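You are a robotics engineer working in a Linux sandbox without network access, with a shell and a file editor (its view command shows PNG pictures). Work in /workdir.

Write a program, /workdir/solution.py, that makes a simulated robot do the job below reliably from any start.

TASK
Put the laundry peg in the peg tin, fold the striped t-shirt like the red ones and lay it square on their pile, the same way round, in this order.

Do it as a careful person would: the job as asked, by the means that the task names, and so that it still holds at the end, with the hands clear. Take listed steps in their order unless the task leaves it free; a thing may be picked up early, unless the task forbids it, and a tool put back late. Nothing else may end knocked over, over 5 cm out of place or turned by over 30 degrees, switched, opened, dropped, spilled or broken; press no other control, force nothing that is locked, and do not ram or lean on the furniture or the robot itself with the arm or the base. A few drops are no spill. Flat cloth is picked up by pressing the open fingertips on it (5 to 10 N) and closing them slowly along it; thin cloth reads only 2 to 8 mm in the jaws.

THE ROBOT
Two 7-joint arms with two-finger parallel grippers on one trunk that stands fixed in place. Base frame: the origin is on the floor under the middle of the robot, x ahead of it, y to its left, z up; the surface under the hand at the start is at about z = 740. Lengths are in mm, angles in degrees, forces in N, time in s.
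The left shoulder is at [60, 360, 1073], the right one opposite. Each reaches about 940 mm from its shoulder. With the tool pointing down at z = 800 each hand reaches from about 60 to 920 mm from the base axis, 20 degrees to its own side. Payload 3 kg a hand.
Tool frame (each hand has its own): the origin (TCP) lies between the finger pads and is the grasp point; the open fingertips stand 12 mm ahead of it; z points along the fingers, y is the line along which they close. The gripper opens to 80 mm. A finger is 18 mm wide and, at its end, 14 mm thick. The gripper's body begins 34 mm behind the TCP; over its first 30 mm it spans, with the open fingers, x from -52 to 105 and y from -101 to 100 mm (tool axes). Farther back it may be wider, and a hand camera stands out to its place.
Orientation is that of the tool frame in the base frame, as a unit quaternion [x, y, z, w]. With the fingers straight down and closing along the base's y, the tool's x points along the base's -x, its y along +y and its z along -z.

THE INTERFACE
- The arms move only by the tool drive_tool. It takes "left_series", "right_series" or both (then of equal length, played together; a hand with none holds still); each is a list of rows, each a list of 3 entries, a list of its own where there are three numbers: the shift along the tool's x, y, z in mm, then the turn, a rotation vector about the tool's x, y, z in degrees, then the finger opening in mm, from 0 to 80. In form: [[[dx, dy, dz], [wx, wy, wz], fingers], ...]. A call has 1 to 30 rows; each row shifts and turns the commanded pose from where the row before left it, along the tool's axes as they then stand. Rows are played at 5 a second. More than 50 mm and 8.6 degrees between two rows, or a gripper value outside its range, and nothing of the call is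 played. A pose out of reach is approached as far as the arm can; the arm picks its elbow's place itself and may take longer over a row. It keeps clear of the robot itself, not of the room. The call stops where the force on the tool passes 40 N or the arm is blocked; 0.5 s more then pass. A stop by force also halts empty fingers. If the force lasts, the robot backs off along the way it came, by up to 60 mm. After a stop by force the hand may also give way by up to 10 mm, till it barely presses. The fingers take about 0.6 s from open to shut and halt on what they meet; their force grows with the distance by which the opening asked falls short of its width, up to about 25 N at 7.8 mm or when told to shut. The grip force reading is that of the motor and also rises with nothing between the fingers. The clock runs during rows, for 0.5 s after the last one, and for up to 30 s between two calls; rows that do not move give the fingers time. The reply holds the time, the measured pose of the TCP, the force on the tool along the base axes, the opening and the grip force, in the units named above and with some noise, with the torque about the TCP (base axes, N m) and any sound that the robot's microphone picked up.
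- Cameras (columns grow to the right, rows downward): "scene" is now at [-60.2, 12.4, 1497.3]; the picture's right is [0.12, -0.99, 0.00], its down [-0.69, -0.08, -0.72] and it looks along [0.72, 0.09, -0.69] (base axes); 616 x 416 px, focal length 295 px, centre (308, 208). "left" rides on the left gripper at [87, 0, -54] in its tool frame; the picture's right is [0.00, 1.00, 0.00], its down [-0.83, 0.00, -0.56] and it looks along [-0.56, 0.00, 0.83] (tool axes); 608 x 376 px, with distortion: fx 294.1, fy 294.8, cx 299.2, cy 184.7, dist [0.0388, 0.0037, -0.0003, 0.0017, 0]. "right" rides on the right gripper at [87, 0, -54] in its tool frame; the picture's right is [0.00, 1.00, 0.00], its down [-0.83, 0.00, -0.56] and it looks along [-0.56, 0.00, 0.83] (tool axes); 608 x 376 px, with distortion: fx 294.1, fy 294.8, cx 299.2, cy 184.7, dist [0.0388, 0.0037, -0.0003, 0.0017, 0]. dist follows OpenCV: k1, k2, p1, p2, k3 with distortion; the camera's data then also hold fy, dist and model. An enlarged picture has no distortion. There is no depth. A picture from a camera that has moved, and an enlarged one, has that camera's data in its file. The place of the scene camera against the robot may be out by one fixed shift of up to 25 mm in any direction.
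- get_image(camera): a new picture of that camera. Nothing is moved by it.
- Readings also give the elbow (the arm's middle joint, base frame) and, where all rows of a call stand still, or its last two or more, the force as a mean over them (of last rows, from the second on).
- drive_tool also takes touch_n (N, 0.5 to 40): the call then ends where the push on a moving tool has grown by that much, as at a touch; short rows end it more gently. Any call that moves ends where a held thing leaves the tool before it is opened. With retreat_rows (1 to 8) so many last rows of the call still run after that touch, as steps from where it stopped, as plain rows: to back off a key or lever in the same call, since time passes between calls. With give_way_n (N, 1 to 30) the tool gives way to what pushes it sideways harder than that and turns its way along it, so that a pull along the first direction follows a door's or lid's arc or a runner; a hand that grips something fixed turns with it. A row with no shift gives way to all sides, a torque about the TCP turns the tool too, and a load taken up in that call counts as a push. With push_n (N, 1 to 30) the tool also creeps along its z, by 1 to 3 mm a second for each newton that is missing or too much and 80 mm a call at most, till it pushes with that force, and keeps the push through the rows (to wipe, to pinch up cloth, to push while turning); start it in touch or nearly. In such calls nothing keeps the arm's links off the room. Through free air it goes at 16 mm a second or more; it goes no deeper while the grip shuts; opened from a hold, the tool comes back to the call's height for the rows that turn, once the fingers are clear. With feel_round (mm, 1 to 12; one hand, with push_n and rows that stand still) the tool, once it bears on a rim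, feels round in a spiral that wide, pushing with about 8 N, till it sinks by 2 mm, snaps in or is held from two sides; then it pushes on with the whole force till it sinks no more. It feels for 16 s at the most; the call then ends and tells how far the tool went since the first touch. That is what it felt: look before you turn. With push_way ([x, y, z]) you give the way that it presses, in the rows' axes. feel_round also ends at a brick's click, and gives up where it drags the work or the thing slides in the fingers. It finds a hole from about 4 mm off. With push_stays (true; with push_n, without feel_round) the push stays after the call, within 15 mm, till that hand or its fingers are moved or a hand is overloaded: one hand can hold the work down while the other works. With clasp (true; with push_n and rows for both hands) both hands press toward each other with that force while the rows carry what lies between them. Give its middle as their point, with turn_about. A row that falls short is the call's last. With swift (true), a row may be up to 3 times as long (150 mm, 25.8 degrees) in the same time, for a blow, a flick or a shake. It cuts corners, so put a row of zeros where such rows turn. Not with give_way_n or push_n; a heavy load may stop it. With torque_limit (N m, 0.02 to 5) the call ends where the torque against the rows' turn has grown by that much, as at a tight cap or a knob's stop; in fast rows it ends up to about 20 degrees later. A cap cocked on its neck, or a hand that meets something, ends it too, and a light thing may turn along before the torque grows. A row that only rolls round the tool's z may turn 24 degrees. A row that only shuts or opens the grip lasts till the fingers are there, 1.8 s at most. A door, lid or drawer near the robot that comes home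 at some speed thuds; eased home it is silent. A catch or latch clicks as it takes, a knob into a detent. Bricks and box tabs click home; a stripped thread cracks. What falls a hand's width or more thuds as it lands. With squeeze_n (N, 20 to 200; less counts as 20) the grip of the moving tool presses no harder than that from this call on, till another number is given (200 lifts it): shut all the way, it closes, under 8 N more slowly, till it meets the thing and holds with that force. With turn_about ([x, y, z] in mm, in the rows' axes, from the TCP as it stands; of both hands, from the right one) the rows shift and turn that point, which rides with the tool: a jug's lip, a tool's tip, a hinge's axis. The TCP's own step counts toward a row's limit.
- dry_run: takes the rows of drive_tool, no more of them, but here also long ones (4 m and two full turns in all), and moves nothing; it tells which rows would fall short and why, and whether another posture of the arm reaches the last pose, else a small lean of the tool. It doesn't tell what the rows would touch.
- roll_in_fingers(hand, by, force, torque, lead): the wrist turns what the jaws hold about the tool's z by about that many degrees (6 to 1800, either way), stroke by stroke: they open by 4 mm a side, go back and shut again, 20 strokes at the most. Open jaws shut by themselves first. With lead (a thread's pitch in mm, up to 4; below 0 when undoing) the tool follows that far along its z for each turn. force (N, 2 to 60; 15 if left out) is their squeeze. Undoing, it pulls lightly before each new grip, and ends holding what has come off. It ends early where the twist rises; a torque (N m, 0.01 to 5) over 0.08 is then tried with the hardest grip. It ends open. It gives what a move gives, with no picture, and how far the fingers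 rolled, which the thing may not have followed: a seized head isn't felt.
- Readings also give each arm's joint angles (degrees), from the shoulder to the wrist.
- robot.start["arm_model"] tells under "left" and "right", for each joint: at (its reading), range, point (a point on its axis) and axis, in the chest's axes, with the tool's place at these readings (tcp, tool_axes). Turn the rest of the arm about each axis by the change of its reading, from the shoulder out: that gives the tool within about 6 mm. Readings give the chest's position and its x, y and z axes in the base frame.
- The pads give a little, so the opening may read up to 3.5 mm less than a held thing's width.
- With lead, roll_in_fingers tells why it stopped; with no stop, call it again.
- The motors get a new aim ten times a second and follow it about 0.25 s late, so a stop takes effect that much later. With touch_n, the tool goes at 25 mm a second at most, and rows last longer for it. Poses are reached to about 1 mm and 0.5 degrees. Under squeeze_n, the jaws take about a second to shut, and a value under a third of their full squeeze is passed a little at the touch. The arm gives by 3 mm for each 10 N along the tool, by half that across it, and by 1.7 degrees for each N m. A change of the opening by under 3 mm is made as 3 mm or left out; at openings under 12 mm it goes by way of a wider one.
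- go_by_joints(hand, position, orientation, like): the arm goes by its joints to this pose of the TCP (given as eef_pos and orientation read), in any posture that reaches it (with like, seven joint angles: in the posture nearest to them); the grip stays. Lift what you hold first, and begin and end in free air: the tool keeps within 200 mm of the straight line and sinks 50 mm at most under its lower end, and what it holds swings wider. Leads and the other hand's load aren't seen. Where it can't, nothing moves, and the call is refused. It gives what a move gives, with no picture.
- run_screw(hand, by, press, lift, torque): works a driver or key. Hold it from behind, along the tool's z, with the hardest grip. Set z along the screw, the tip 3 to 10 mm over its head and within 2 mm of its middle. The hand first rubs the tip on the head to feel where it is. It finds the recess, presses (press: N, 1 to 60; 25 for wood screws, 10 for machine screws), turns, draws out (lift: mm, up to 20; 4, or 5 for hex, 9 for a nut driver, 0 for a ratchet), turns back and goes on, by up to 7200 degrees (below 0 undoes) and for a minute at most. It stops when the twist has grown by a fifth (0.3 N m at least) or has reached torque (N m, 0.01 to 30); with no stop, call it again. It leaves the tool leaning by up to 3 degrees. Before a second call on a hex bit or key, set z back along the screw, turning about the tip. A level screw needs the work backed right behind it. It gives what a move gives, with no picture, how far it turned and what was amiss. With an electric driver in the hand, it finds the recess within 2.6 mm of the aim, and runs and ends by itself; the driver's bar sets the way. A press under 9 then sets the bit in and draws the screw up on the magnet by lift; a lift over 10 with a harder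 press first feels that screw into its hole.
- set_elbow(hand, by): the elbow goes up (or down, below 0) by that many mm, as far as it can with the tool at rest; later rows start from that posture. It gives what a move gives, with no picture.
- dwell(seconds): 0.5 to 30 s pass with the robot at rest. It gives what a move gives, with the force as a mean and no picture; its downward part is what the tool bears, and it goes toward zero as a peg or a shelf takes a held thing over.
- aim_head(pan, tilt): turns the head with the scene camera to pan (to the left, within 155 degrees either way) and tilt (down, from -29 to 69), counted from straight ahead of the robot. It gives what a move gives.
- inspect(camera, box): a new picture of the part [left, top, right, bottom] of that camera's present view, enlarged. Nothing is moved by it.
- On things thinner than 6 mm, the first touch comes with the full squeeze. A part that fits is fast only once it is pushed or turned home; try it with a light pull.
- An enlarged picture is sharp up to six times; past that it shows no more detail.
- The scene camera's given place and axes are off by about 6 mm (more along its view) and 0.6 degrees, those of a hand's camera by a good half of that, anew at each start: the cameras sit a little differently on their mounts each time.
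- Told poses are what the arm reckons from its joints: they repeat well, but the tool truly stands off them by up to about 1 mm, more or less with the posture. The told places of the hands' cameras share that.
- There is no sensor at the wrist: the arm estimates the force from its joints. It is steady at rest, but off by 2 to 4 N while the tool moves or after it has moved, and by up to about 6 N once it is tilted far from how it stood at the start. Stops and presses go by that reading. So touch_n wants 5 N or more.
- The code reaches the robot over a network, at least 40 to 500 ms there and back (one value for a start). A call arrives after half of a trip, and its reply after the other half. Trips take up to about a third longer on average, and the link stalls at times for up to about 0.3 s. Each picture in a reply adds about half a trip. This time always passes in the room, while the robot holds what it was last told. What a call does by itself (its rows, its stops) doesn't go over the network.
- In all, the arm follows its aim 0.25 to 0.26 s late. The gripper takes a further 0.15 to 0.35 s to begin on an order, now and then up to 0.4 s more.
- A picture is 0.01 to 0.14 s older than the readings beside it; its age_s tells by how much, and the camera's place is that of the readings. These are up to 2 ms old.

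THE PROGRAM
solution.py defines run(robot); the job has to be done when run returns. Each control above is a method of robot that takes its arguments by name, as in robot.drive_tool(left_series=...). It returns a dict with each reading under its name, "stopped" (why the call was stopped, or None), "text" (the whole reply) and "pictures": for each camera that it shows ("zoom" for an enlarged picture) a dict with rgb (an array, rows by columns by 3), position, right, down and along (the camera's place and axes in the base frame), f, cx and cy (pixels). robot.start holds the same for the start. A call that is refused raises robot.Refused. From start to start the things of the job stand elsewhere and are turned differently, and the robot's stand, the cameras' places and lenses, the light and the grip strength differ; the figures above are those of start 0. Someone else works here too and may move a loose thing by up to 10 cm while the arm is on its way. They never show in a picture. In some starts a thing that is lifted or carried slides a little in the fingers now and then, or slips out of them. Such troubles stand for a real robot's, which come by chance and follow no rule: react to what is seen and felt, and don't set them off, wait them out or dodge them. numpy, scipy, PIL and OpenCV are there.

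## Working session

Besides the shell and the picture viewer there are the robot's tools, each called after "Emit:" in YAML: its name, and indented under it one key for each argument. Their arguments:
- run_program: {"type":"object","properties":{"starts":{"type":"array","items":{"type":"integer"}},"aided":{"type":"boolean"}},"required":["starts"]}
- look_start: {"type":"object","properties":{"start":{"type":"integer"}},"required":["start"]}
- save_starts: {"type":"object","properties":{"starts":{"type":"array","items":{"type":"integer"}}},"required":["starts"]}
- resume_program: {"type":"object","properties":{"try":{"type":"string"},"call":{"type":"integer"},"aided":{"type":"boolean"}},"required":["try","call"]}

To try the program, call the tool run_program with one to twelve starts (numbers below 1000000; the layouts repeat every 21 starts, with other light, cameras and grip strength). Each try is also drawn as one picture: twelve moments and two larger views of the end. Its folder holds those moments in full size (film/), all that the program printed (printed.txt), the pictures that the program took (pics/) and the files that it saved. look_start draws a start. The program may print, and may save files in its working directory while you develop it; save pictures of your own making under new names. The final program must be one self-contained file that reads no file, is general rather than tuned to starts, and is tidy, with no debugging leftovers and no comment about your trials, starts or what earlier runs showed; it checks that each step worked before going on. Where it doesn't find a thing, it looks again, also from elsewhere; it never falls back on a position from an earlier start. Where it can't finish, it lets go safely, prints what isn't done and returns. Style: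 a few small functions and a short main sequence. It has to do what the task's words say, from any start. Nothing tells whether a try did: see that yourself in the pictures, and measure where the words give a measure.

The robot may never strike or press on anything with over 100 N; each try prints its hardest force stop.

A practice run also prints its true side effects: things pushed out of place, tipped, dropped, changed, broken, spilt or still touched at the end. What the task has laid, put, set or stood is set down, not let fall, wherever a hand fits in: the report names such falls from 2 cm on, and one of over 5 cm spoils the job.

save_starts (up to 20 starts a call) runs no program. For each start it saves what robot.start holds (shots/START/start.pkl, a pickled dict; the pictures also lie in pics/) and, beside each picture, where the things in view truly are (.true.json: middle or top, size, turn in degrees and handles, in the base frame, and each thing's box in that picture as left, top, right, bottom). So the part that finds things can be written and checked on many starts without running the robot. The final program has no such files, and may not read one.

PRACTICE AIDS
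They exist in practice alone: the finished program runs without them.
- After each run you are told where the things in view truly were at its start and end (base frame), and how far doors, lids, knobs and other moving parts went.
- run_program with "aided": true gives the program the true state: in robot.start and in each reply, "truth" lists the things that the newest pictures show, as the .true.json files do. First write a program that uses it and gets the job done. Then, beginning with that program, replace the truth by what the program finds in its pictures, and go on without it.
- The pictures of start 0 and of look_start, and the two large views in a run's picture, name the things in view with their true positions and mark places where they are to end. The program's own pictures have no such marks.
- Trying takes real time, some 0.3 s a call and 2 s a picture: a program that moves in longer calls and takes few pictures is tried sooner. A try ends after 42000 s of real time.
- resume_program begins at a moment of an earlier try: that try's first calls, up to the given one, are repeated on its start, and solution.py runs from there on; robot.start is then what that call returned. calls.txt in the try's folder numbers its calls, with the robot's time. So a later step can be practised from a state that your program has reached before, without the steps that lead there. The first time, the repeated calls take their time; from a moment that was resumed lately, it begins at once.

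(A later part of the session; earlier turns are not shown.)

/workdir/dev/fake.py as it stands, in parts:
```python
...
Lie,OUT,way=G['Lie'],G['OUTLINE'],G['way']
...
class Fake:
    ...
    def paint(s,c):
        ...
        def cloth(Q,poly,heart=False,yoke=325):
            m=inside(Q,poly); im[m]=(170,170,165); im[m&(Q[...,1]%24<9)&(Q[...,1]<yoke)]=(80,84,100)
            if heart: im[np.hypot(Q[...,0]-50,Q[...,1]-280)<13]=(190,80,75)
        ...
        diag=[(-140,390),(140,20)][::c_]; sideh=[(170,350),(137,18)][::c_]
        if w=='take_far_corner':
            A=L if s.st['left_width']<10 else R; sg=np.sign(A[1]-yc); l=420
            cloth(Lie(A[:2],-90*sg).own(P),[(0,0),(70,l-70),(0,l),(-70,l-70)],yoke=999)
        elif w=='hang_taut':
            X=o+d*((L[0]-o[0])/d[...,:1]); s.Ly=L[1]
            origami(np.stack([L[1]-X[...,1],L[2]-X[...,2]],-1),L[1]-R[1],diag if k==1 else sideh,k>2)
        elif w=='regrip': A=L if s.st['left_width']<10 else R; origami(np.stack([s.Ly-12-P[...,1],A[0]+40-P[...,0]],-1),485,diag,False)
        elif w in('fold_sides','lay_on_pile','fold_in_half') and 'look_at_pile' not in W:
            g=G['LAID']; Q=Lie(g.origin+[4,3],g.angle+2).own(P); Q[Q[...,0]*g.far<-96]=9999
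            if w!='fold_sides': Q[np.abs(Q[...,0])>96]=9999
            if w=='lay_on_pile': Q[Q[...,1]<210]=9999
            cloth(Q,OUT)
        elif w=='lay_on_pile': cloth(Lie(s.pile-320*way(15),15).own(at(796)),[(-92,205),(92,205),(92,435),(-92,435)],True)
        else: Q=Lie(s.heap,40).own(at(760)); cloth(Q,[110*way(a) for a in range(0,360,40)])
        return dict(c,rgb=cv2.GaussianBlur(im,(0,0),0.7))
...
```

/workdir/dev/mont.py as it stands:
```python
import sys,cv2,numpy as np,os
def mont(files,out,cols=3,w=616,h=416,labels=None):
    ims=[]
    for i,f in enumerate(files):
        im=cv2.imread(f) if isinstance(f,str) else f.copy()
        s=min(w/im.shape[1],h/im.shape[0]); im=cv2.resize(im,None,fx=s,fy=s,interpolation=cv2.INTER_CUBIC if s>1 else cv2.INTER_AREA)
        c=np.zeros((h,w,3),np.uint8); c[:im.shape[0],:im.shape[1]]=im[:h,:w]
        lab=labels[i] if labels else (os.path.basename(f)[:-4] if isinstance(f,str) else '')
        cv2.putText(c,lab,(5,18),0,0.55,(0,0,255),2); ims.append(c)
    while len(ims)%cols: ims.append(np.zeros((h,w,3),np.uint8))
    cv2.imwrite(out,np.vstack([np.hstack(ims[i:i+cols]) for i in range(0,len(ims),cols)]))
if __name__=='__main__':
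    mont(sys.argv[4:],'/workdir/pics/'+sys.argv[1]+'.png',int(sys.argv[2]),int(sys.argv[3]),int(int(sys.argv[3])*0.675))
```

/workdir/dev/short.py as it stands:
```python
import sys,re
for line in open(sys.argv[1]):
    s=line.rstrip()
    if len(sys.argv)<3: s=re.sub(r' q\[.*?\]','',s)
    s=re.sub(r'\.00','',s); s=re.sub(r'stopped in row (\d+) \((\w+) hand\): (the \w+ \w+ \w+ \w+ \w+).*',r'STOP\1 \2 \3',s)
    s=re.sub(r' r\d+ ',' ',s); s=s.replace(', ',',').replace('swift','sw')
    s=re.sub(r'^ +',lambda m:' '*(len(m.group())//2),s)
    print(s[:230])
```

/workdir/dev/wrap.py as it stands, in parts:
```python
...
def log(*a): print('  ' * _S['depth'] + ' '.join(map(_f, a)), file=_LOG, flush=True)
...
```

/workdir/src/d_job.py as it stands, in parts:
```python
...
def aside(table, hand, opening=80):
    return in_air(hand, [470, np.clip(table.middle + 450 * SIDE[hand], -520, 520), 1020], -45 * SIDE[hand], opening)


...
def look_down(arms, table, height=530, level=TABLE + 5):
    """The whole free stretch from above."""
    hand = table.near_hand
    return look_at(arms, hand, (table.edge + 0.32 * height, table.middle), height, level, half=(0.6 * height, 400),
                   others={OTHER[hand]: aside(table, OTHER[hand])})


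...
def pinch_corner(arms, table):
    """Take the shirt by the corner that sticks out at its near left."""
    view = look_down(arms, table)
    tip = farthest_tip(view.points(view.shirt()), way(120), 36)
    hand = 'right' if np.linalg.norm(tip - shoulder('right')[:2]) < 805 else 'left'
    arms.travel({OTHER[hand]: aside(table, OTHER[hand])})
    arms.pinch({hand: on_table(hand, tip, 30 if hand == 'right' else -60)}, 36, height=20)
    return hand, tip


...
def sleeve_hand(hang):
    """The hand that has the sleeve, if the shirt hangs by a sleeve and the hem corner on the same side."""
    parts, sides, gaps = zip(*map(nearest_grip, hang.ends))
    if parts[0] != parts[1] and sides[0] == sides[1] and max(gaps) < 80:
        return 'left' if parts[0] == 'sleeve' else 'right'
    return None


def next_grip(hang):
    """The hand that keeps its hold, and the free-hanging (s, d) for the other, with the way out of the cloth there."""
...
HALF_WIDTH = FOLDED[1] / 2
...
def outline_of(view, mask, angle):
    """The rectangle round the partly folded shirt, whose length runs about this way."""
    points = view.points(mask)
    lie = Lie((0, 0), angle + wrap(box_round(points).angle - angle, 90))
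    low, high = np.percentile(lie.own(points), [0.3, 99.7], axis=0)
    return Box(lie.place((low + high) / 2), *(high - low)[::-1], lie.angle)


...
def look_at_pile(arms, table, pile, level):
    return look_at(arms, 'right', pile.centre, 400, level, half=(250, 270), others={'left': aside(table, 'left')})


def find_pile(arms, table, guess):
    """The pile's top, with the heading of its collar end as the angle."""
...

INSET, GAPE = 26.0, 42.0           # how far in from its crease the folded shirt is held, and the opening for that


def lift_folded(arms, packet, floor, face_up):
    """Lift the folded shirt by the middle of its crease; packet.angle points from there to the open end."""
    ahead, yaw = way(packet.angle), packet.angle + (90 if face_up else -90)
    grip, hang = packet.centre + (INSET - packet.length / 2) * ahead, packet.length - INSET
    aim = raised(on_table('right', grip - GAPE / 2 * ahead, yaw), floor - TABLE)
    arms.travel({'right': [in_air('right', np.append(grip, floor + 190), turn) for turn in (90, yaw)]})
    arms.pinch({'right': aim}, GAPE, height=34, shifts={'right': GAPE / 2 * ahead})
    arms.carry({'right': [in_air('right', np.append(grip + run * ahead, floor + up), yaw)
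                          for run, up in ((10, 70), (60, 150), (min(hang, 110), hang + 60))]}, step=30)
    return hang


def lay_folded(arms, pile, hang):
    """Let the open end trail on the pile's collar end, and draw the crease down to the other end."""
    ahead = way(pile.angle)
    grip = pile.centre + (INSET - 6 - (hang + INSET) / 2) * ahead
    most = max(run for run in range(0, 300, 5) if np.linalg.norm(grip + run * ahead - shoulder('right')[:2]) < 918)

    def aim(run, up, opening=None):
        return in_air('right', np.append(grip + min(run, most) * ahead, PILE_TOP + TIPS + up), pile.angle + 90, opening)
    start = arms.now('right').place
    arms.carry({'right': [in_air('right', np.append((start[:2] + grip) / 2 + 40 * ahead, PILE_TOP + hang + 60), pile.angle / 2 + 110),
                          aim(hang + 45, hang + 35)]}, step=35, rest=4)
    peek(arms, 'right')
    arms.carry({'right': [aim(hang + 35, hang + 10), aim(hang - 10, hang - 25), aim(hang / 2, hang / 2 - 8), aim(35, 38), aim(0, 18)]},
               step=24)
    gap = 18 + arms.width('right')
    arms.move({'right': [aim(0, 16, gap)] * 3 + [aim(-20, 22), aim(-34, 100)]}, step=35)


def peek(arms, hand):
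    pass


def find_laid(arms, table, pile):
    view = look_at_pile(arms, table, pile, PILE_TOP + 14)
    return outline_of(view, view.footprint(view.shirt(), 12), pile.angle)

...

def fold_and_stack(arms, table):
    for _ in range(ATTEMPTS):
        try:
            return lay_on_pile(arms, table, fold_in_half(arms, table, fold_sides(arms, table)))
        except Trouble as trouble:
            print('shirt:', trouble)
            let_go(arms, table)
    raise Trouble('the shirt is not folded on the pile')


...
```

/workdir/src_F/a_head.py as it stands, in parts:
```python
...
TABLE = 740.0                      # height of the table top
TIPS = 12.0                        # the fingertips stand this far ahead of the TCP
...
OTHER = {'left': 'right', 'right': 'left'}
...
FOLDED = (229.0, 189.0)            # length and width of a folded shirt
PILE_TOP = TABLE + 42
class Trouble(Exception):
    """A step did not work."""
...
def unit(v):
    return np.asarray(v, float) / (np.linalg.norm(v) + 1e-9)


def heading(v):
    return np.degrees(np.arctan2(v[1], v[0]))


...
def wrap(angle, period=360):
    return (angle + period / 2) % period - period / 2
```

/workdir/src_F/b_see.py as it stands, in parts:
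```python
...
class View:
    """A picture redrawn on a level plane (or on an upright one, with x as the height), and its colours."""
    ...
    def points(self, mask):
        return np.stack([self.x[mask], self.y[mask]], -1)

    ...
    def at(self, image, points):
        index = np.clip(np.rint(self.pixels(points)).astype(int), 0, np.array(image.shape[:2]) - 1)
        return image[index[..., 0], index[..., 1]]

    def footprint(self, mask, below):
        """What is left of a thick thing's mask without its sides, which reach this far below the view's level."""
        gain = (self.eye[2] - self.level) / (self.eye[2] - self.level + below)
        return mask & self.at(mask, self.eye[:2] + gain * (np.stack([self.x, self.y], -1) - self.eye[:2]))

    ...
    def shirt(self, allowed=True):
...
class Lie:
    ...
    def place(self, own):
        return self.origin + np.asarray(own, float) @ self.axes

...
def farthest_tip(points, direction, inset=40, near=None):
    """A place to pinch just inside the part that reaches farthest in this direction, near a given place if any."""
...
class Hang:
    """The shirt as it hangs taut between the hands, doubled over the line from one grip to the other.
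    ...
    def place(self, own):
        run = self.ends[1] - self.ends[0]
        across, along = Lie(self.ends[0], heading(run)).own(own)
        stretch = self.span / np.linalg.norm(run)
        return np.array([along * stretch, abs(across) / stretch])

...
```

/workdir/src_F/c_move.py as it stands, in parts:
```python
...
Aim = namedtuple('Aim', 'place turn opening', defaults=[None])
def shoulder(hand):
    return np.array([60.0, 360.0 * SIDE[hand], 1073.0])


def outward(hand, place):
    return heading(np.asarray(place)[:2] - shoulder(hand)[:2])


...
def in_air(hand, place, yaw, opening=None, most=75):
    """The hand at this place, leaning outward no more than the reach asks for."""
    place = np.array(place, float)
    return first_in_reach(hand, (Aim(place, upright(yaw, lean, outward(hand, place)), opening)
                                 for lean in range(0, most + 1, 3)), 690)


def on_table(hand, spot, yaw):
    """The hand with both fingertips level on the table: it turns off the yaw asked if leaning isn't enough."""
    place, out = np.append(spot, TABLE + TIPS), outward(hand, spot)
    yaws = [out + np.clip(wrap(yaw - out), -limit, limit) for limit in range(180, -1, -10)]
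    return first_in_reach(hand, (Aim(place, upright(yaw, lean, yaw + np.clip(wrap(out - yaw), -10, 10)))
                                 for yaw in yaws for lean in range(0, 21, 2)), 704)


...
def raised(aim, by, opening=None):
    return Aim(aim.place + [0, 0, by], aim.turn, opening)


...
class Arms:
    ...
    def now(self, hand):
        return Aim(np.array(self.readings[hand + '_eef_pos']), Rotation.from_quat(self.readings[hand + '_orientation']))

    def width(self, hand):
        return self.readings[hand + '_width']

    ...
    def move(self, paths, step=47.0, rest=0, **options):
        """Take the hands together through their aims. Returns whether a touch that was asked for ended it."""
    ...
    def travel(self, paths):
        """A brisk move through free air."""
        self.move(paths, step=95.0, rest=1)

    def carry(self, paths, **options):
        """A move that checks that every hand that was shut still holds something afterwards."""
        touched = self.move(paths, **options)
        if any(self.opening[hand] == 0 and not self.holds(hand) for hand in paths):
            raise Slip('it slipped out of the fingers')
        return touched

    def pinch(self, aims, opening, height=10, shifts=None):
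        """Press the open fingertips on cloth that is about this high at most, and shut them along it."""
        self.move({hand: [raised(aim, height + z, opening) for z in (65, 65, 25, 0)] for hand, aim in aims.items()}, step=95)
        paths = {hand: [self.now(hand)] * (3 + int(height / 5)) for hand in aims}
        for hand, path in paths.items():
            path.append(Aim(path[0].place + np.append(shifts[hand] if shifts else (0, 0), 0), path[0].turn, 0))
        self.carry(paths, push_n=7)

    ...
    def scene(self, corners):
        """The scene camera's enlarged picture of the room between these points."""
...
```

View /workdir/pics/m.png

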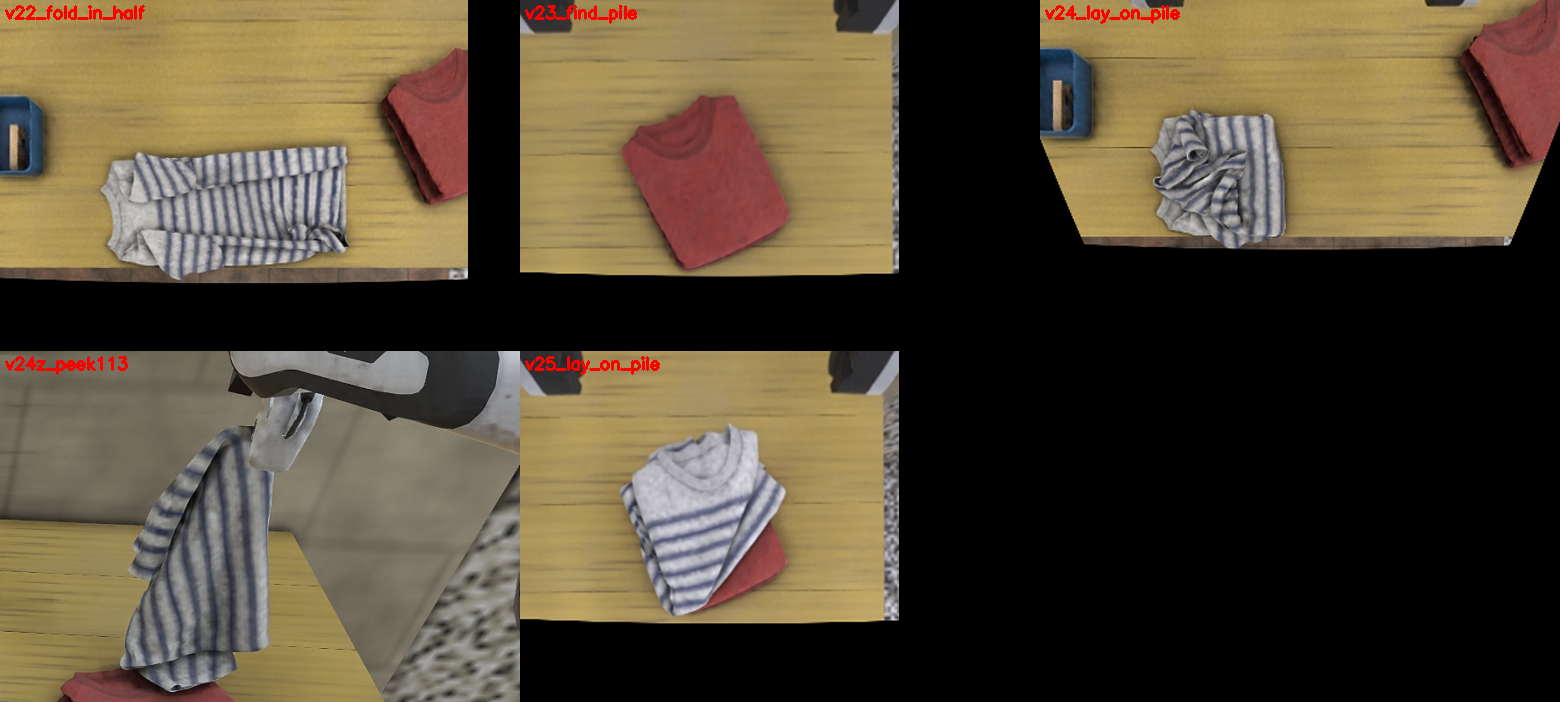

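```bash
cd /workdir; cat dev/t_hang.py; cat dev/grips.py | head -40
```

```text
import sys,glob,pickle,time,json
sys.path.insert(0,'/workdir/dev')
exec(open('/workdir/src/a_head.py').read()); exec(open('/workdir/src/b_see.py').read())
from mont import mont
ims=[];labs=[]
for name in ('diag','taut'):
  for f in sorted(glob.glob(f'/workdir/runs/006_*/{name}.pkl')):
    p,t,r=pickle.load(open(f,'rb')); L,R=np.array(r['left_eef_pos']),np.array(r['right_eef_pos'])
    try:
        v=View(p,(700,R[1]-110),(min(L[2],R[2])-15,L[1]+110),L[0],2.5,True); m=v.shirt()
    except Trouble as e: print(f,e); continue
    st=v.stripes(m); mid=(L[1]+R[1])/2; half=(L[1]-R[1])/2
    P=v.points(m); low=P[P[:,0]<P[:,0].min()+50]
    plain=morph(m&(np.abs(st)<0.5),cv2.MORPH_OPEN,3)
    own=np.array(t['own_corners']); held=[int(np.argmin(np.linalg.norm(own-h,axis=1))) for h in (L,R)]
    z=st[m].mean()
    print(name,f.split('/')[3],held,'D',round(2*half),'across',np.round(z,2),'depth',round(L[2]-P[:,0].min()),round(L[2]-own[:,2].min()),'low',round((low[:,1].mean()-mid)/half,2),'plain',plain.sum(),plain.any() and round((v.y[plain].mean()-mid)/half,2))
    im=v.rgb[:,:,::-1].copy(); im[rim_of(v,m)]=(0,255,0); im[plain]=im[plain]//2+np.array([120,0,120],np.uint8)
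    ims.append(im[::-1,::-1]);labs.append(f.split('/')[3][4:]+str(held))
mont(ims,'/workdir/pics/a.png',6,320,230,labs)
import sys,re,glob
for path in sorted(sum((glob.glob(p) for p in sys.argv[1:]),[])):
    prev=0; cur={}; out=[]
    for line in open(path+'/log.txt'):
        m=re.match(r'\s*#(\d+) t([\d.]+) r\d+ (.*)',line)
        if not m: continue
        t=float(m[2]); hands=re.findall(r'([LR])\[(.*?)\] F\[(.*?)\] w([\d.]+) g(\d+)',m[3])
        for h,p,F,w,g in hands:
            if 'push_n' in m[3] and float(w)<15:
                cur[h]=[f'{path[-8:]} #{m[1]} {h} dt{t-prev:.1f} z{p.split(",")[2]}:']; out.append(cur[h])
            if h in cur:
                if float(w)>15: del cur[h]
                else:
                    s=f'{w}/{g}'+('T' if 'touch' in m[3] else '')
                    if s!=cur[h][-1]: cur[h].append(s)
        prev=t
    for o in out:
        if int(o[1].split('/')[1].strip('T'))<18 or '-a' in sys.argv: print(' '.join(o[:14]))
    print(path,len(out),'pinches')
```

```bash
cd /workdir; cat > dev/t_hang2.py <<'E'
import sys,glob,pickle,re,time
sys.path.insert(0,'/workdir/dev')
for f in 'a_head b_see c_move d_job'.split(): exec(open(f'/workdir/src/{f}.py').read())
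from mont import mont
ims=[];labs=[]
for d in sorted(glob.glob(sys.argv[1])):
    lines=open(d+'/log.txt').read().split('\n')
    for i,l in enumerate(lines):
        m=re.search(r'view (v\d+_hang_taut)',l)
        if not m: continue
        call=[x for x in lines[:i] if x.strip().startswith('#')][-1]
        L,R=[np.array(eval('['+x+']'),float) for x in re.findall(r'[LR]\[(.*?)\]',call)]
        w=[float(x) for x in re.findall(r' w([\d.]+)',call)]
        if min(w)<0.9: continue
        p,a,k,T=pickle.load(open(f'{d}/{m[1]}.pkl','rb')); t0=time.time()
        try: v=View(p,*a,**k); h=Hang(v,L,np.linalg.norm(L-R))
        except Trouble as e: print(d,m[1],e); continue
        t=[x for x in T or [] if x['name'].startswith('striped')]
        near=''
        if t:
            own=np.array(t[0]['own_corners']+[t[0]['neck']]); near=[(int(np.argmin(np.linalg.norm(own-x,axis=1))),int(np.linalg.norm(own-x,axis=1).min())) for x in (L,R)]
        old=re.search(r'mis ([\d.]+) (\[\[.*?\]\])',lines[i+1])
        ng=None if sleeve_hand(h) else next_grip(h)
        print(d[5:],m[1][:3],f'span {h.span:.0f} mis {h.misfit:.2f}',h.ends.round().astype(int).tolist(),'F' if h.front else 'b',sleeve_hand(h),'| old',old and old[1],old and old[2],'| true',near,'| next',ng and (ng[0],ng[1].round().tolist()),f'{time.time()-t0:.1f}s')
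        ims.append(v.rgb[::-1,::-1,::-1]); labs.append(d[-7:]+m[1][:3]+f' {h.misfit:.2f} {sleeve_hand(h)}')
mont(ims[:48],'/workdir/pics/a.png',8,250,190,labs)
E
python3 dev/t_hang2.py 'runs/010_*'
```

```text
010_start0 v13 span 497 mis 0.27 [[154, -6], [-163, 301]] F None | old 0.28 [[148, 0], [-162, 295]] | true [(1, 33), (3, 64)] | next ('left', [257.0, 250.0]) 0.2s
010_start0 v15 span 387 mis 0.21 [[166, 0], [126, 393]] b right | old 0.21 [[166, 0], [136, 394]] | true [(1, 35), (2, 76)] | next None 0.4s
010_start0 v18 span 545 mis 0.27 [[235, 346], [-154, 20]] b None | old 0.26 [[236, 344], [-148, 30]] | true [(3, 11), (1, 19)] | next ('right', [340.0, 259.0]) 0.2s
010_start0 v20 span 362 mis 0.16 [[148, 354], [143, -6]] F left | old 0.17 [[162, 350], [154, 18]] | true [(2, 89), (1, 19)] | next None 0.3s
010_start1 v14 span 411 mis 0.29 [[229, 273], [-165, 139]] F None | old 0.30 [[229, 271], [-159, 163]] | true [(2, 43), (3, 179)] | next ('left', [437.0, 132.0]) 0.4s
010_start1 v18 span 305 mis 0.58 [[0, 73], [40, 383]] b None | old 0.62 [[86, 180], [51, 429]] | true [(1, 30), (0, 216)] | next ('right', [-82.0, 143.0]) 0.3s
010_start1 v20 span 375 mis 0.30 [[143, 366], [-165, 146]] b None | old 0.30 [[150, 368], [-165, 152]] | true [(1, 115), (0, 234)] | next ('left', [203.0, 298.0]) 0.4s
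010_start1 v22 span 376 mis 0.25 [[130, 19], [72, 396]] b None | old 0.25 [[149, 18], [90, 375]] | true [(1, 91), (4, 57)] | next ('left', [375.0, 265.0]) 0.3s
010_start1 v25 span 498 mis 0.48 [[196, 290], [-166, -6]] b None | old 0.45 [[217, 307], [-166, -6]] | true [(3, 12), (1, 115)] | next ('right', [270.0, 275.0]) 0.2s
010_start10 v11 span 371 mis 0.26 [[166, -6], [-146, 201]] F None | old 0.26 [[160, -6], [-146, 208]] | true [(1, 22), (3, 20)] | next ('left', [181.0, 316.0]) 0.4s
010_start10 v13 span 395 mis 0.20 [[166, -6], [126, 393]] b right | old 0.20 [[166, -6], [136, 376]] | true [(1, 21), (2, 124)] | next None 0.3s
010_start10 v16 span 477 mis 0.27 [[253, 334], [-61, 18]] b None | old 0.27 [[248, 350], [-66, 30]] | true [(3, 13), (1, 19)] | next ('right', [315.0, 306.0]) 0.3s
010_start10 v18 span 375 mis 0.30 [[126, 381], [68, 37]] F left | old 0.30 [[125, 379], [62, 37]] | true [(2, 94), (1, 19)] | next None 0.3s
010_start10 v21 span 491 mis 0.33 [[166, -6], [-64, 381]] b None | old 0.39 [[166, 6], [-66, 395]] | true [(0, 13), (4, 39)] | next ('left', [187.0, 242.0]) 0.2s
010_start10 v23 span 316 mis 0.22 [[166, 6], [-154, -4]] b None | old 0.23 [[166, 12], [-148, 6]] | true [(0, 12), (1, 12)] | next ('right', [-31.0, 353.0]) 0.2s
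010_start10 v25 span 525 mis 0.26 [[185, 345], [-160, 2]] b None | old 0.29 [[174, 343], [-148, 12]] | true [(3, 93), (1, 12)] | next ('right', [276.0, 250.0]) 0.2s
010_start10 v27 span 370 mis 0.17 [[144, 373], [119, 0]] F left | old 0.18 [[154, 376], [142, 25]] | true [(2, 83), (1, 11)] | next None 0.3s
010_start13 v18 span 351 mis 0.35 [[141, 100], [-155, 281]] b None | old 0.36 [[147, 119], [-135, 324]] | true [(3, 187), (1, 30)] | next ('right', [96.0, 239.0]) 0.2s
010_start13 v20 span 338 mis 0.28 [[67, 405], [165, 130]] b None | old 0.28 [[63, 417], [159, 137]] | true [(4, 36), (1, 16)] | next ('right', [-45.0, 220.0]) 0.2s
010_start13 v22 span 444 mis 0.28 [[138, 355], [-147, 102]] b None | old 0.31 [[142, 364], [-147, 114]] | true [(3, 74), (1, 17)] | next ('left', [260.0, 229.0]) 0.3s
010_start13 v24 span 376 mis 0.15 [[197, 340], [166, -6]] b left | old 0.15 [[195, 348], [160, 0]] | true [(3, 59), (0, 6)] | next None 0.4s
010_start13 v27 span 486 mis 0.28 [[166, 18], [-93, 372]] b None | old 0.25 [[166, 24], [-84, 374]] | true [(1, 14), (4, 84)] | next ('left', [195.0, 235.0]) 0.2s
010_start13 v29 span 312 mis 0.24 [[166, 0], [-130, 14]] F None | old 0.24 [[166, 6], [-130, 20]] | true [(1, 14), (0, 25)] | next ('right', [-4.0, 338.0]) 0.2s
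010_start13 v31 span 544 mis 0.24 [[229, 306], [-160, 0]] F None | old 0.26 [[229, 316], [-160, 8]] | true [(2, 15), (0, 24)] | next ('right', [324.0, 269.0]) 0.2s
010_start15 v15 span 500 mis 0.39 [[160, 24], [-87, 384]] b None | old 0.35 [[166, 37], [-89, 385]] | true [(1, 39), (4, 72)] | next ('left', [183.0, 231.0]) 0.2s
010_start15 v17 span 328 mis 0.26 [[154, 354], [-185, 373]] F None | old 0.26 [[171, 342], [-168, 362]] | true [(1, 32), (0, 23)] | next ('left', [272.0, 376.0]) 0.2s
010_start15 v19 span 547 mis 0.26 [[179, 315], [-166, -6]] F None | old 0.26 [[183, 348], [-166, -6]] | true [(2, 23), (0, 22)] | next ('right', [278.0, 240.0]) 0.2s
010_start15 v21 span 399 mis 0.23 [[150, 361], [166, -6]] b left | old 0.23 [[150, 362], [166, -6]] | true [(3, 105), (0, 18)] | next None 0.4s
010_start2 v14 span 431 mis 0.34 [[242, 309], [-147, 151]] b None | old 0.36 [[241, 310], [-141, 157]] | true [(2, 19), (3, 187)] | next ('left', [206.0, 239.0]) 0.3s
010_start2 v16 span 377 mis 0.71 [[110, 318], [-141, 120]] b None | old 0.73 [[123, 353], [-86, 113]] | true [(1, 42), (0, 178)] | next ('left', [191.0, 227.0]) 0.3s
010_start2 v18 span 531 mis 0.35 [[160, 12], [-218, 326]] b None | old 0.35 [[166, 30], [-230, 319]] | true [(1, 43), (3, 36)] | next ('left', [215.0, 260.0]) 0.2s
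010_start3 v15 span 423 mis 4.45 [[86, 180], [-243, 323]] F None | old 4.77 [[86, 180], [-230, 355]] | true [(2, 12), (2, 414)] | next ('right', [172.0, 214.0]) 0.3s
010_start4 v14 span 381 mis 0.27 [[229, 273], [-141, 157]] F None | old 0.29 [[215, 245], [-135, 151]] | true [(2, 50), (3, 181)] | next ('right', [154.0, 234.0]) 0.3s
010_start4 v16 span 394 mis 0.46 [[110, 342], [-141, 120]] b None | old 0.46 [[123, 341], [-147, 133]] | true [(2, 56), (0, 59)] | next ('left', [227.0, 235.0]) 0.4s
010_start4 v18 span 446 mis 0.32 [[241, 288], [-61, 0]] F None | old 0.33 [[229, 298], [-116, 18]] | true [(2, 64), (0, 25)] | next ('right', [280.0, 322.0]) 0.3s
010_start4 v20 span 365 mis 0.25 [[162, 391], [143, 24]] b left | old 0.24 [[166, 400], [142, 30]] | true [(3, 54), (0, 24)] | next None 0.3s
010_start4 v23 span 526 mis 0.23 [[166, 18], [-116, 382]] b None | old 0.24 [[166, 18], [-111, 380]] | true [(1, 11), (4, 108)] | next None 0.1s
010_start4 v25 span 442 mis 0.38 [[105, -6], [-151, 307]] F None | old 0.35 [[106, -6], [-150, 307]] | true [(1, 61), (3, 116)] | next ('left', [250.0, 267.0]) 0.3s
010_start4 v27 span 370 mis 0.35 [[105, 74], [55, 411]] b None | old 0.35 [[105, 74], [57, 417]] | true [(1, 58), (2, 76)] | next ('left', [349.0, 227.0]) 0.3s
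010_start4 v29 span 483 mis 0.32 [[130, 62], [-128, 388]] b None | old 0.31 [[112, 67], [-156, 386]] | true [(1, 59), (4, 32)] | next None 0.2s
010_start5 v14 span 443 mis 0.39 [[247, 346], [-141, 151]] b None | old 0.40 [[230, 350], [-147, 157]] | true [(2, 14), (3, 176)] | next ('left', [246.0, 254.0]) 0.3s
010_start5 v16 span 380 mis 0.18 [[227, 352], [155, 0]] F left | old 0.19 [[227, 357], [155, 12]] | true [(2, 15), (1, 30)] | next None 0.2s
010_start5 v20 span 528 mis 0.14 [[253, 340], [-248, 332]] b None | old 0.15 [[254, 338], [-245, 335]] | true [(3, 5), (2, 22)] | next ('right', [116.0, 315.0]) 0.2s
010_start5 v22 span 552 mis 0.27 [[143, -6], [-236, 326]] b None | old 0.28 [[143, 6], [-236, 329]] | true [(0, 26), (2, 23)] | next ('left', [226.0, 275.0]) 0.2s
010_start5 v24 span 392 mis 0.38 [[93, 6], [137, 360]] F right | old 0.38 [[87, 6], [135, 365]] | true [(0, 26), (3, 97)] | next None 0.4s
010_start5 v27 span 420 mis 0.47 [[110, 330], [-99, 39]] b None | old 0.49 [[102, 357], [-86, 55]] | true [(4, 85), (0, 93)] | next ('right', [178.0, 218.0]) 0.3s
010_start7 v15 span 365 mis 0.33 [[172, 372], [-110, 157]] b None | old 0.33 [[168, 374], [-110, 163]] | true [(2, 93), (3, 178)] | next ('left', [247.0, 268.0]) 0.3s
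010_start7 v17 span 404 mis 0.32 [[79, 387], [160, 37]] F None | old 0.32 [[84, 375], [155, 30]] | true [(2, 91), (1, 56)] | next ('right', [-33.0, 236.0]) 0.3s
010_start7 v20 span 523 mis 0.20 [[166, 30], [-206, 310]] b None | old 0.22 [[166, 37], [-206, 319]] | true [(0, 14), (2, 42)] | next ('left', [202.0, 243.0]) 0.1s
010_start7 v22 span 392 mis 0.26 [[117, 6], [150, 391]] F right | old 0.26 [[118, 18], [143, 409]] | true [(0, 14), (3, 75)] | next None 0.3s
010_start7 v25 span 472 mis 0.38 [[119, 360], [-111, 27]] b None | old 0.40 [[111, 359], [-130, 33]] | true [(4, 94), (0, 27)] | next ('right', [206.0, 213.0]) 0.2s
010_start7 v27 span 367 mis 0.68 [[92, 106], [-33, 386]] b None | old 0.67 [[86, 180], [-125, 415]] | true [(3, 82), (0, 21)] | next ('right', [9.0, 217.0]) 0.3s
010_start7 v29 span 462 mis 0.34 [[90, 369], [-111, 27]] b None | old 0.36 [[90, 363], [-123, 30]] | true [(4, 77), (0, 20)] | next ('right', [176.0, 199.0]) 0.2s
010_start8 v14 span 443 mis 0.33 [[248, 303], [-159, 139]] F None | old 0.34 [[241, 304], [-153, 145]] | true [(2, 19), (3, 179)] | next ('right', [205.0, 235.0]) 0.2s
010_start8 v16 span 427 mis 0.70 [[229, 318], [-86, 139]] b None | old 0.73 [[215, 357], [-86, 151]] | true [(2, 18), (3, 85)] | next ('left', [403.0, 202.0]) 0.2s
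010_start8 v18 span 503 mis 0.75 [[223, 334], [-159, 126]] b None | old 0.80 [[230, 344], [-153, 138]] | true [(2, 19), (0, 24)] | next ('left', [257.0, 218.0]) 0.1s
010_start8 v20 span 557 mis 0.23 [[217, 288], [-166, 8]] F None | old 0.26 [[217, 298], [-166, 18]] | true [(2, 20), (0, 25)] | next ('right', [335.0, 249.0]) 0.2s
```

```bash
cd /workdir; python3 - <<'E'
p='src/d_job.py'; s=open(p).read()
a=s.index('INSET, GAPE ='); b=s.index('def fold_and_stack')
s=s[:a]+'''INSET, GAPE = 26.0, 42.0           # how far in from its crease the folded shirt is held, and the opening for that
OFFSET = 0.0


def pinch_edge(arms, spot, inward, floor, yaw, opening):
    """Hold one fingertip on the cloth at the spot, and sweep the edge up to it with the other."""
    shift = opening / 2 * inward
    arms.travel({'right': [in_air('right', np.append(spot, floor + 190), turn) for turn in (90, yaw)]})
    arms.pinch({'right': raised(on_table('right', spot - shift, yaw), floor - TABLE)}, opening, height=34, shifts={'right': shift})


def set_edge_down(arms, aim, outward):
    """Open, and brush what stood up between the fingers outward."""
    def beside(mm, up, opening=None):
        return Aim(aim.place + np.append(mm * outward, up), aim.turn, opening)
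    arms.move({'right': [beside(0, -2, 18 + arms.width('right'))] * 3 + [beside(20, 4), beside(34, 90)]}, step=35)


def lift_folded(arms, packet, floor, face_up):
    """Lift the folded shirt by its crease; packet.angle points from there to the open end."""
    grip = Lie(packet.centre, packet.angle).place([OFFSET if face_up else -OFFSET, INSET - packet.length / 2])
    yaw, ahead = packet.angle + (90 if face_up else -90), unit(packet.centre - grip)
    pinch_edge(arms, grip, way(packet.angle), floor, yaw, GAPE)
    arms.carry({'right': [in_air('right', np.append(grip + run * ahead, floor + up), yaw)
                          for run, up in ((10, 70), (50, 150), (80, 290))]}, step=30)
    return yaw


def lay_folded(arms, pile, length, yaw):
    """Let the open end trail on the pile's collar end, and draw the crease down to the other end."""
    grip = Lie(pile.centre, pile.angle).place([OFFSET, INSET - 6 - length / 2])
    ahead, hang = unit(pile.centre - grip), np.hypot(length - INSET, 1.8 * OFFSET)
    most = max(run for run in range(0, 300, 5) if np.linalg.norm(grip + run * ahead - shoulder('right')[:2]) < 918)

    def aim(run, up):
        return in_air('right', np.append(grip + min(run, most) * ahead, PILE_TOP + TIPS + up), pile.angle + 90)
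    halfway = np.append((arms.now('right').place[:2] + grip) / 2 + 40 * ahead, PILE_TOP + hang + 70)
    arms.carry({'right': [in_air('right', halfway, (yaw + pile.angle + 90) / 2), aim(hang + 45, hang + 40)]}, step=35, rest=4)
    peek(arms, 'right')
    arms.carry({'right': [aim(hang + 35, hang + 10), aim(hang - 10, hang - 25), aim(hang / 2, hang / 2 - 8), aim(35, 38), aim(0, 18)]},
               step=24)
    set_edge_down(arms, aim(0, 18), -way(pile.angle))


def peek(arms, hand):
    pass


def find_laid(arms, table, pile):
    view = look_at_pile(arms, table, pile, PILE_TOP + 14)
    mask = view.footprint(view.shirt(), 12)
    return outline_of(view, mask, pile.angle), Lie(pile.centre, pile.angle).own(view.points(mask))


def stray_corner(own):
    """The corner of the crease that is farther from its place on the pile: how far, where it is and where it belongs."""
    options = []
    for side in (1, -1):
        tip, goal = farthest_tip(own, [side, -0.5], 36), np.array([side * (HALF_WIDTH - 16), 16 - FOLDED[0] / 2])
        options.append((np.linalg.norm(tip - goal), tip, goal))
    return max(options, key=lambda option: option[0])


def draw_corner(arms, pile, tip, goal):
    """Pinch a corner of the crease and draw it to the pile's corner."""
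    lie = Lie(pile.centre, pile.angle)
    out = unit(np.sign(goal)) @ lie.axes
    yaw = 90 + wrap(heading(out), 180)
    pinch_edge(arms, lie.place(tip), -out, PILE_TOP, yaw, 36)
    path = [in_air('right', np.append(spot, PILE_TOP + TIPS + up), yaw) for spot, up in
            ((lie.place(tip), 34), (lie.place(goal) - 10 * out, 36), (lie.place(goal) + 6 * out, 16))]
    arms.carry({'right': path}, step=20)
    set_edge_down(arms, path[-1], out)


def overhang(packet, pile):
    """The most by which an edge of the folded shirt is off the pile's."""
    signs = np.array([(1, 1), (1, -1), (-1, 1), (-1, -1)]) / 2
    corners = Lie(packet.centre, packet.angle).place(signs * [packet.width, packet.length])
    return np.abs(Lie(pile.centre, pile.angle).own(corners) - signs * FOLDED[::-1]).max()


def lay_on_pile(arms, table, face_up):
    view = look_down(arms, table, 400, TABLE + 16)
    packet = outline_of(view, view.shirt(), 90)
    if abs(packet.length - FOLDED[0]) > 45 or abs(packet.width - FOLDED[1]) > 45:
        raise Trouble('the shirt is not folded neatly')
    pile = table.pile = find_pile(arms, table, table.pile)
    lay_folded(arms, pile, packet.length, lift_folded(arms, packet, TABLE, face_up))
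    for _ in range(3):
        packet, own = find_laid(arms, table, pile)
        overhang(packet, pile)
        off, tip, goal = stray_corner(own)
        if off < 20:
            return
        draw_corner(arms, pile, tip, goal)
    find_laid(arms, table, pile)


'''+s[b:]
s=s.replace('''    hand = 'right' if np.linalg.norm(tip - shoulder('right')[:2]) < 805 else 'left'
    arms.travel({OTHER[hand]: aside(table, OTHER[hand])})
    arms.pinch({hand: on_table(hand, tip, 30 if hand == 'right' else -60)}, 36, height=20)
''','''    hand = 'right' if np.linalg.norm(tip - shoulder('right')[:2]) < 805 else 'left'
    on_pile = np.linalg.norm(tip - table.pile.centre) < 190
    arms.travel({OTHER[hand]: aside(table, OTHER[hand])})
    arms.pinch({hand: on_table(hand, tip, 30 if hand == 'right' else -60)}, 36, height=65 if on_pile else 20)
''')
open(p,'w').write(s)
E
cat > dev/names.py <<'E'

TRACE_STEPS = '''put_peg_in_tin seek_peg pick_peg set_peg_down peg_in_tin bring_peg_to_tin move_shirt_off pinch_corner take_far_corner hang_taut regrip lay_across fold_side pinch_far_side fold_sides fold_in_half find_pile lay_on_pile let_go lift_folded lay_folded find_laid pinch_right_end draw_corner'''
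TRACE_VALUES = '''find_peg find_box find_edge fit_far_half outline_of next_grip sleeve_hand near_fold overhang stray_corner'''
E
cat > dev/x.py <<'E'

import os
LIMIT = 340
ATTEMPTS = 3
_N = int(os.getcwd().split('start')[-1].split('_')[0]) if 'start' in os.getcwd() else 0
OFFSET = [0.0, -45.0, 0.0][_N % 3]
def snap(arms, corners, name):
    cv2.imwrite(f"v{_S['n']:02d}z_{name}{_S['calls']}.png", arms.scene(corners)['rgb'][..., ::-1])
def peek(arms, hand):
    p = arms.now(hand).place
    snap(arms, [p + [0, y, z] for y in (-220, 220) for z in (-340, 40)], 'peek')
_fold_side = fold_side
def fold_side(arms, lie, grips, side, edges):
    if side != lie.far: snap(arms, [np.append(lie.place([u, v]), TABLE) for u in (-250, 250) for v in (-30, 470)], 'laid')
    _fold_side(arms, lie, grips, side, edges)
_fold_in_half = fold_in_half
def fold_in_half(*a):
    global LIMIT
    LIMIT = 390
    return _fold_in_half(*a)
E
python3 - <<'E'
p='/workdir/dev/fake.py'; s=open(p).read()
s=s.replace("""        elif w in('fold_sides','lay_on_pile','fold_in_half') and 'look_at_pile' not in W:""","""        elif w=='find_laid': cloth(Lie(s.pile-320*way(15),15).own(at(796)),[(-92,205),(20,205),(110,300),(92,435),(-92,435)] if k==1 else [(-92,205),(92,205),(92,435),(-92,435)],True)
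        elif w=='find_pile': pass
        elif w in('fold_sides','lay_on_pile','fold_in_half') and 'look_at_pile' not in W:""")
s=s.replace("Q[Q[...,1]<210]=9999","Q[(Q[...,1]<205) if c_>0 else (Q[...,1]>225)]=9999")
s=s.replace("cloth(Q,OUT)\n","cloth(Q,OUT,yoke=999)\n")
open(p,'w').write(s)
E
dev/build.sh dev/x.py; for n in 0 1 3 5 8 13; do echo "--$n"; python3 dev/fake.py $n 2>&1 | tail -5; done; python3 dev/short.py /tmp/f_start1/log.txt | sed -n '/> fold_sides/,$p' | cut -c1-150
```

```text
--0
sim time 173.5
{}
--1
sim time 192.4
{'fold_in_half': (700, 752)}
--3
sim time 172.9
{}
--5
sim time 191.6
{'fold_in_half': (702, 718)}
--8
sim time 192.8
{'pinch_right_end': (697, 750)}
--13
sim time 188.9
{}
> fold_sides . .
 > pinch_corner . .
  #37 t41.6 sw L[470,427,1020] F[0,0,0] w80.0 g0 R[600,-23,1207] F[0,0,0] w80.0 g0
   view v12_pinch_corner
  #39 t43.0 sw L[470,427,1020] F[0,0,0] w80.0 g0
  #40 t45.3 sw R[693,38,772] F[0,0,0] w36.0 g0
  #41 t47.6 push_n R[693,38,757] F[0,0,0] w3 g0
 < pinch_corner (right,[693.1,38.1])
 > take_far_corner . . right
  #42 t50.3 sw L[470,427,1020] F[0,0,0] w80.0 g0 R[652,37,1300] F[0,0,0] w3 g0
  #43 t54.2 R[652,-293,885] F[0,0,0] w3 g0
  #44 t56.1 sw L[652,40,1014] F[0,0,0] w80.0 g0
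   view v13_take_far_corner
  #46 t58.3 sw L[651,108,762] F[0,0,0] w32.0 g0
  #47 t60.2 push_n L[651,108,757] F[0,0,0] w3 g0
 > hang_taut . .
  #48 t63.1 L[667,185,1215] F[0,0,0] w3 g0 R[667,-232,1215] F[0,0,0] w3 g0
  #49 t65.4 touch_n L[667,232,1215] F[0,0,0] w3 g0 R[667,-278,1215] F[0,0,0] w3 g0
   view v14_hang_taut
 < hang_taut Hang(span 510 mis 0.08 [[155,24],[-152,380]] depth 236 front False)
 #51 t66.7 R[667,-278,1215] F[0,0,0] w40.0 g0
 > take_far_corner . . left
  #52 t69.4 sw L[652,-83,1300] F[0,0,0] w3 g0 R[470,-473,1020] F[0,0,0] w80.0 g0
  #53 t73.3 L[652,247,885] F[0,0,0] w3 g0
  #54 t75.2 sw R[652,-86,1014] F[0,0,0] w80.0 g0
   view v15_take_far_corner
  #56 t77.4 sw R[651,-155,762] F[0,0,0] w32.0 g0
  #57 t79.3 push_n R[651,-155,757] F[0,0,0] w3 g0
 > hang_taut . .
  #58 t82.2 L[667,185,1215] F[0,0,0] w3 g0 R[667,-232,1215] F[0,0,0] w3 g0
  #59 t84.5 touch_n L[667,152,1215] F[0,0,0] w3 g0 R[667,-198,1215] F[0,0,0] w3 g0
   view v16_hang_taut
 < hang_taut Hang(span 350 mis 0.03 [[148,18],[185,333]] depth 390 front False)
 < sleeve_hand right
 > lay_across . . Hang(span 350 mis 0.03 [[148,18],[185,333]] depth 390 front False) False
  < sleeve_hand right
  #61 t89.6 L[494,144,772] F[0,0,0] w3 g0 R[448,-189,772] F[0,0,0] w3 g0
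  > fold_side . Lie([627.6,162.0],-90.0) {l:(140,18),r:(185.36,350.92)} 1 (94.50,94.50)
   #63 t91.9 L[567,144,770] F[0,0,0] w3 g0 R[613,-189,770] F[0,0,0] w3 g0
   #64 t94.0 L[601,144,866] F[0,0,0] w20.0 g0 R[647,-189,866] F[0,0,0] w20.0 g0
 < lay_across Lie([627.6,162.0],-90.0)
 #65 t96.1 sw L[470,427,1020] F[0,0,0] w80.0 g0 R[600,-23,1207] F[0,0,0] w80.0 g0
  view v17_fold_sides
 < fit_far_half (Lie([630.9,164.1],-87.5),1)
 < near_fold ([95.4,98.1],1.16)
 > pinch_far_side . {h:Lie([630.9,164.8],-87.8),s:Lie([637.5,169.5],-88.7)}
  #67 t98.9 sw L[782,152,762] F[0,0,0] w28.0 g0 R[836,-169,762] F[0,0,0] w28.0 g0
  #68 t100.8 push_n L[768,152,757] F[0,0,0] w3 g0 R[822,-170,757] F[0,0,0] w3 g0
 < pinch_far_side {r:[177.0,343.0],l:[137.0,18.0]}
 > hang_taut . .
  #69 t103.7 L[667,137,1215] F[0,0,0] w3 g0 R[667,-184,1215] F[0,0,0] w3 g0
  #70 t106.8 touch_n L[667,152,1215] F[0,0,0] w3 g0 R[667,-198,1215] F[0,0,0] w3 g0
   view v18_hang_taut
 < hang_taut Hang(span 350 mis 0.04 [[148,18],[185,333]] depth 390 front True)
 < sleeve_hand right
 > lay_across . . Hang(span 350 mis 0.04 [[148,18],[185,333]] depth 390 front True) True
  < sleeve_hand right
  #72 t111.9 L[497,144,772] F[0,0,0] w3 g0 R[457,-190,772] F[0,0,0] w3 g0
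  > fold_side . Lie([627.6,162.0],-90.0) {l:(137,18),r:(177,351.61)} 1 (94.50,94.50)
   #74 t114.2 L[564,144,770] F[0,0,0] w3 g0 R[604,-190,770] F[0,0,0] w3 g0
   #75 t116.3 L[598,144,866] F[0,0,0] w20.0 g0 R[638,-190,866] F[0,0,0] w20.0 g0
 < lay_across Lie([627.6,162.0],-90.0)
 #76 t118.4 sw L[470,427,1020] F[0,0,0] w80.0 g0 R[600,-23,1207] F[0,0,0] w80.0 g0
  view v19_fold_sides
 < fit_far_half (Lie([630.9,164.1],-87.5),1)
 < near_fold ([95.4,98.1],1.16)
 > pinch_far_side . {h:Lie([630.9,164.8],-87.8),s:Lie([637.4,169.4],-88.7)}
  #78 t121.2 sw L[782,152,762] F[0,0,0] w28.0 g0 R[836,-169,762] F[0,0,0] w28.0 g0
  #79 t123.1 push_n L[768,152,757] F[0,0,0] w3 g0 R[822,-170,757] F[0,0,0] w3 g0
 < pinch_far_side {r:[177.0,343.0],l:[137.0,18.0]}
 > fold_side . Lie([630.9,164.1],-87.5) {r:[177.0,343.0],l:[137.0,18.0]} -1 [94.5,91.8]
  #80 t125.4 L[695,149,770] F[0,0,0] w3 g0 R[664,-178,770] F[0,0,0] w3 g0
  #81 t127.5 L[661,147,866] F[0,0,0] w20.0 g0 R[630,-179,866] F[0,0,0] w20.0 g0
< fold_sides -87.54
> fold_in_half . . -87.54
 #82 t129.6 sw L[470,427,1020] F[0,0,0] w80.0 g0 R[624,-23,1153] F[0,0,0] w80.0 g0
  view v20_fold_in_half
 < outline_of ([650.9,-41.9],415.49,190.59,-85.54)
 #84 t132.0 sw L[380,520,1100] F[0,0,0] w80.0 g0 R[380,-520,1100] F[0,0,0] w80.0 g0
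 > pinch_right_end . ([650.9,-41.9],415.49,190.59,-85.54) right 44 40
  #85 t134.5 sw L[590,-101,882] F[0,0,0] w80.0 g0 R[740,-349,882] F[0,0,0] w80.0 g0
  #86 t136.2 sw L[590,-231,774] F[0,0,0] w40.0 g0 R[740,-219,774] F[0,0,0] w40.0 g0
  #87 t138.5 push_n L[589,-211,757] F[0,0,0] w3 g0 R[738,-199,757] F[0,0,0] w3 g0
 < pinch_right_end {r:[738.4,-199.3],l:[588.9,-211.0]}
 #88 t142.4 L[561,144,778] F[0,0,0] w3 g0 R[711,156,778] F[0,0,0] w3 g0
 #89 t144.5 L[558,178,874] F[0,0,0] w20.0 g0 R[708,190,874] F[0,0,0] w20.0 g0
< fold_in_half True
> lay_on_pile . . True
 #90 t146.2 sw L[470,427,1020] F[0,0,0] w80.0 g0 R[635,-23,1070] F[0,0,0] w80.0 g0
  view v21_lay_on_pile
 < outline_of ([641.6,52.7],218.43,186.35,94.46)
 > find_pile . . ([861.6,-448.1],236.89,193.89,14.93)
  #92 t148.4 sw L[470,427,1020] F[0,0,0] w80.0 g0 R[771,-448,1087] F[0,0,0] w80.0 g0
   view v22_find_pile
  < find_box ([836.7,-434.6],227.75,189.59,15.15)
 < find_pile ([836.7,-434.6],227.75,189.59,15.15)
 > lift_folded . ([641.6,52.7],218.43,186.35,94.46) 740 True
  #94 t152.0 sw R[603,-34,930] F[0,0,0] w80.0 g0
  #95 t153.5 sw R[605,-55,786] F[0,0,0] w42.0 g0
  #96 t156.2 push_n R[603,-34,757] F[0,0,0] w3 g0
  #97 t158.9 R[636,39,1030] F[0,0,0] w3 g0
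 < lift_folded 184.46
 > lay_folded . ([836.7,-434.6],227.75,189.59,15.15) 218.43 184.46
  #98 t164.2 R[969,-462,1043] F[0,0,0] w3 g0
  #100 t168.5 R[739,-414,812] F[0,0,0] w3 g0
  #101 t170.6 R[706,-423,902] F[0,0,0] w21.0 g0
 > find_laid . . ([836.7,-434.6],227.75,189.59,15.15)
  #102 t172.9 sw L[470,427,1020] F[0,0,0] w80.0 g0 R[768,-435,1082] F[0,0,0] w80.0 g0
   view v23_find_laid
  < outline_of ([838.0,-441.0],227.51,197.22,15.07)
 < find_laid (([838.0,-441.0],227.51,197.22,15.07),[..])
 < overhang 10.71
 < stray_corner (81.27,[90.5,-18.1],[78.5,-98.5])
 > draw_corner . ([836.7,-434.6],227.75,189.59,15.15) [90.5,-18.1] [78.5,-98.5]
  #104 t176.1 sw R[843,-527,972] F[0,0,0] w80.0 g0
  #105 t178.6 sw R[834,-542,828] F[0,0,0] w36.0 g0
  #106 t181.3 push_n R[843,-527,757] F[0,0,0] w3 g0
  #107 t185.4 R[759,-541,810] F[0,0,0] w3 g0
  #108 t187.5 R[742,-571,900] F[0,0,0] w21.0 g0
 > find_laid . . ([836.7,-434.6],227.75,189.59,15.15)
  #109 t190.2 sw L[470,427,1020] F[0,0,0] w80.0 g0 R[768,-435,1082] F[0,0,0] w80.0 g0
   view v24_find_laid
  < outline_of ([836.0,-434.8],228.04,184.22,15.04)
 < find_laid (([836.0,-434.8],228.04,184.22,15.04),[..])
 < overhang 2.65
 < stray_corner (2.65,[76.7,-100.4],[78.5,-98.5])
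#111 t192.4 sw L[380,520,1100] F[0,0,0] w80.0 g0 R[380,-520,1100] F[0,0,0] w80.0 g0
```

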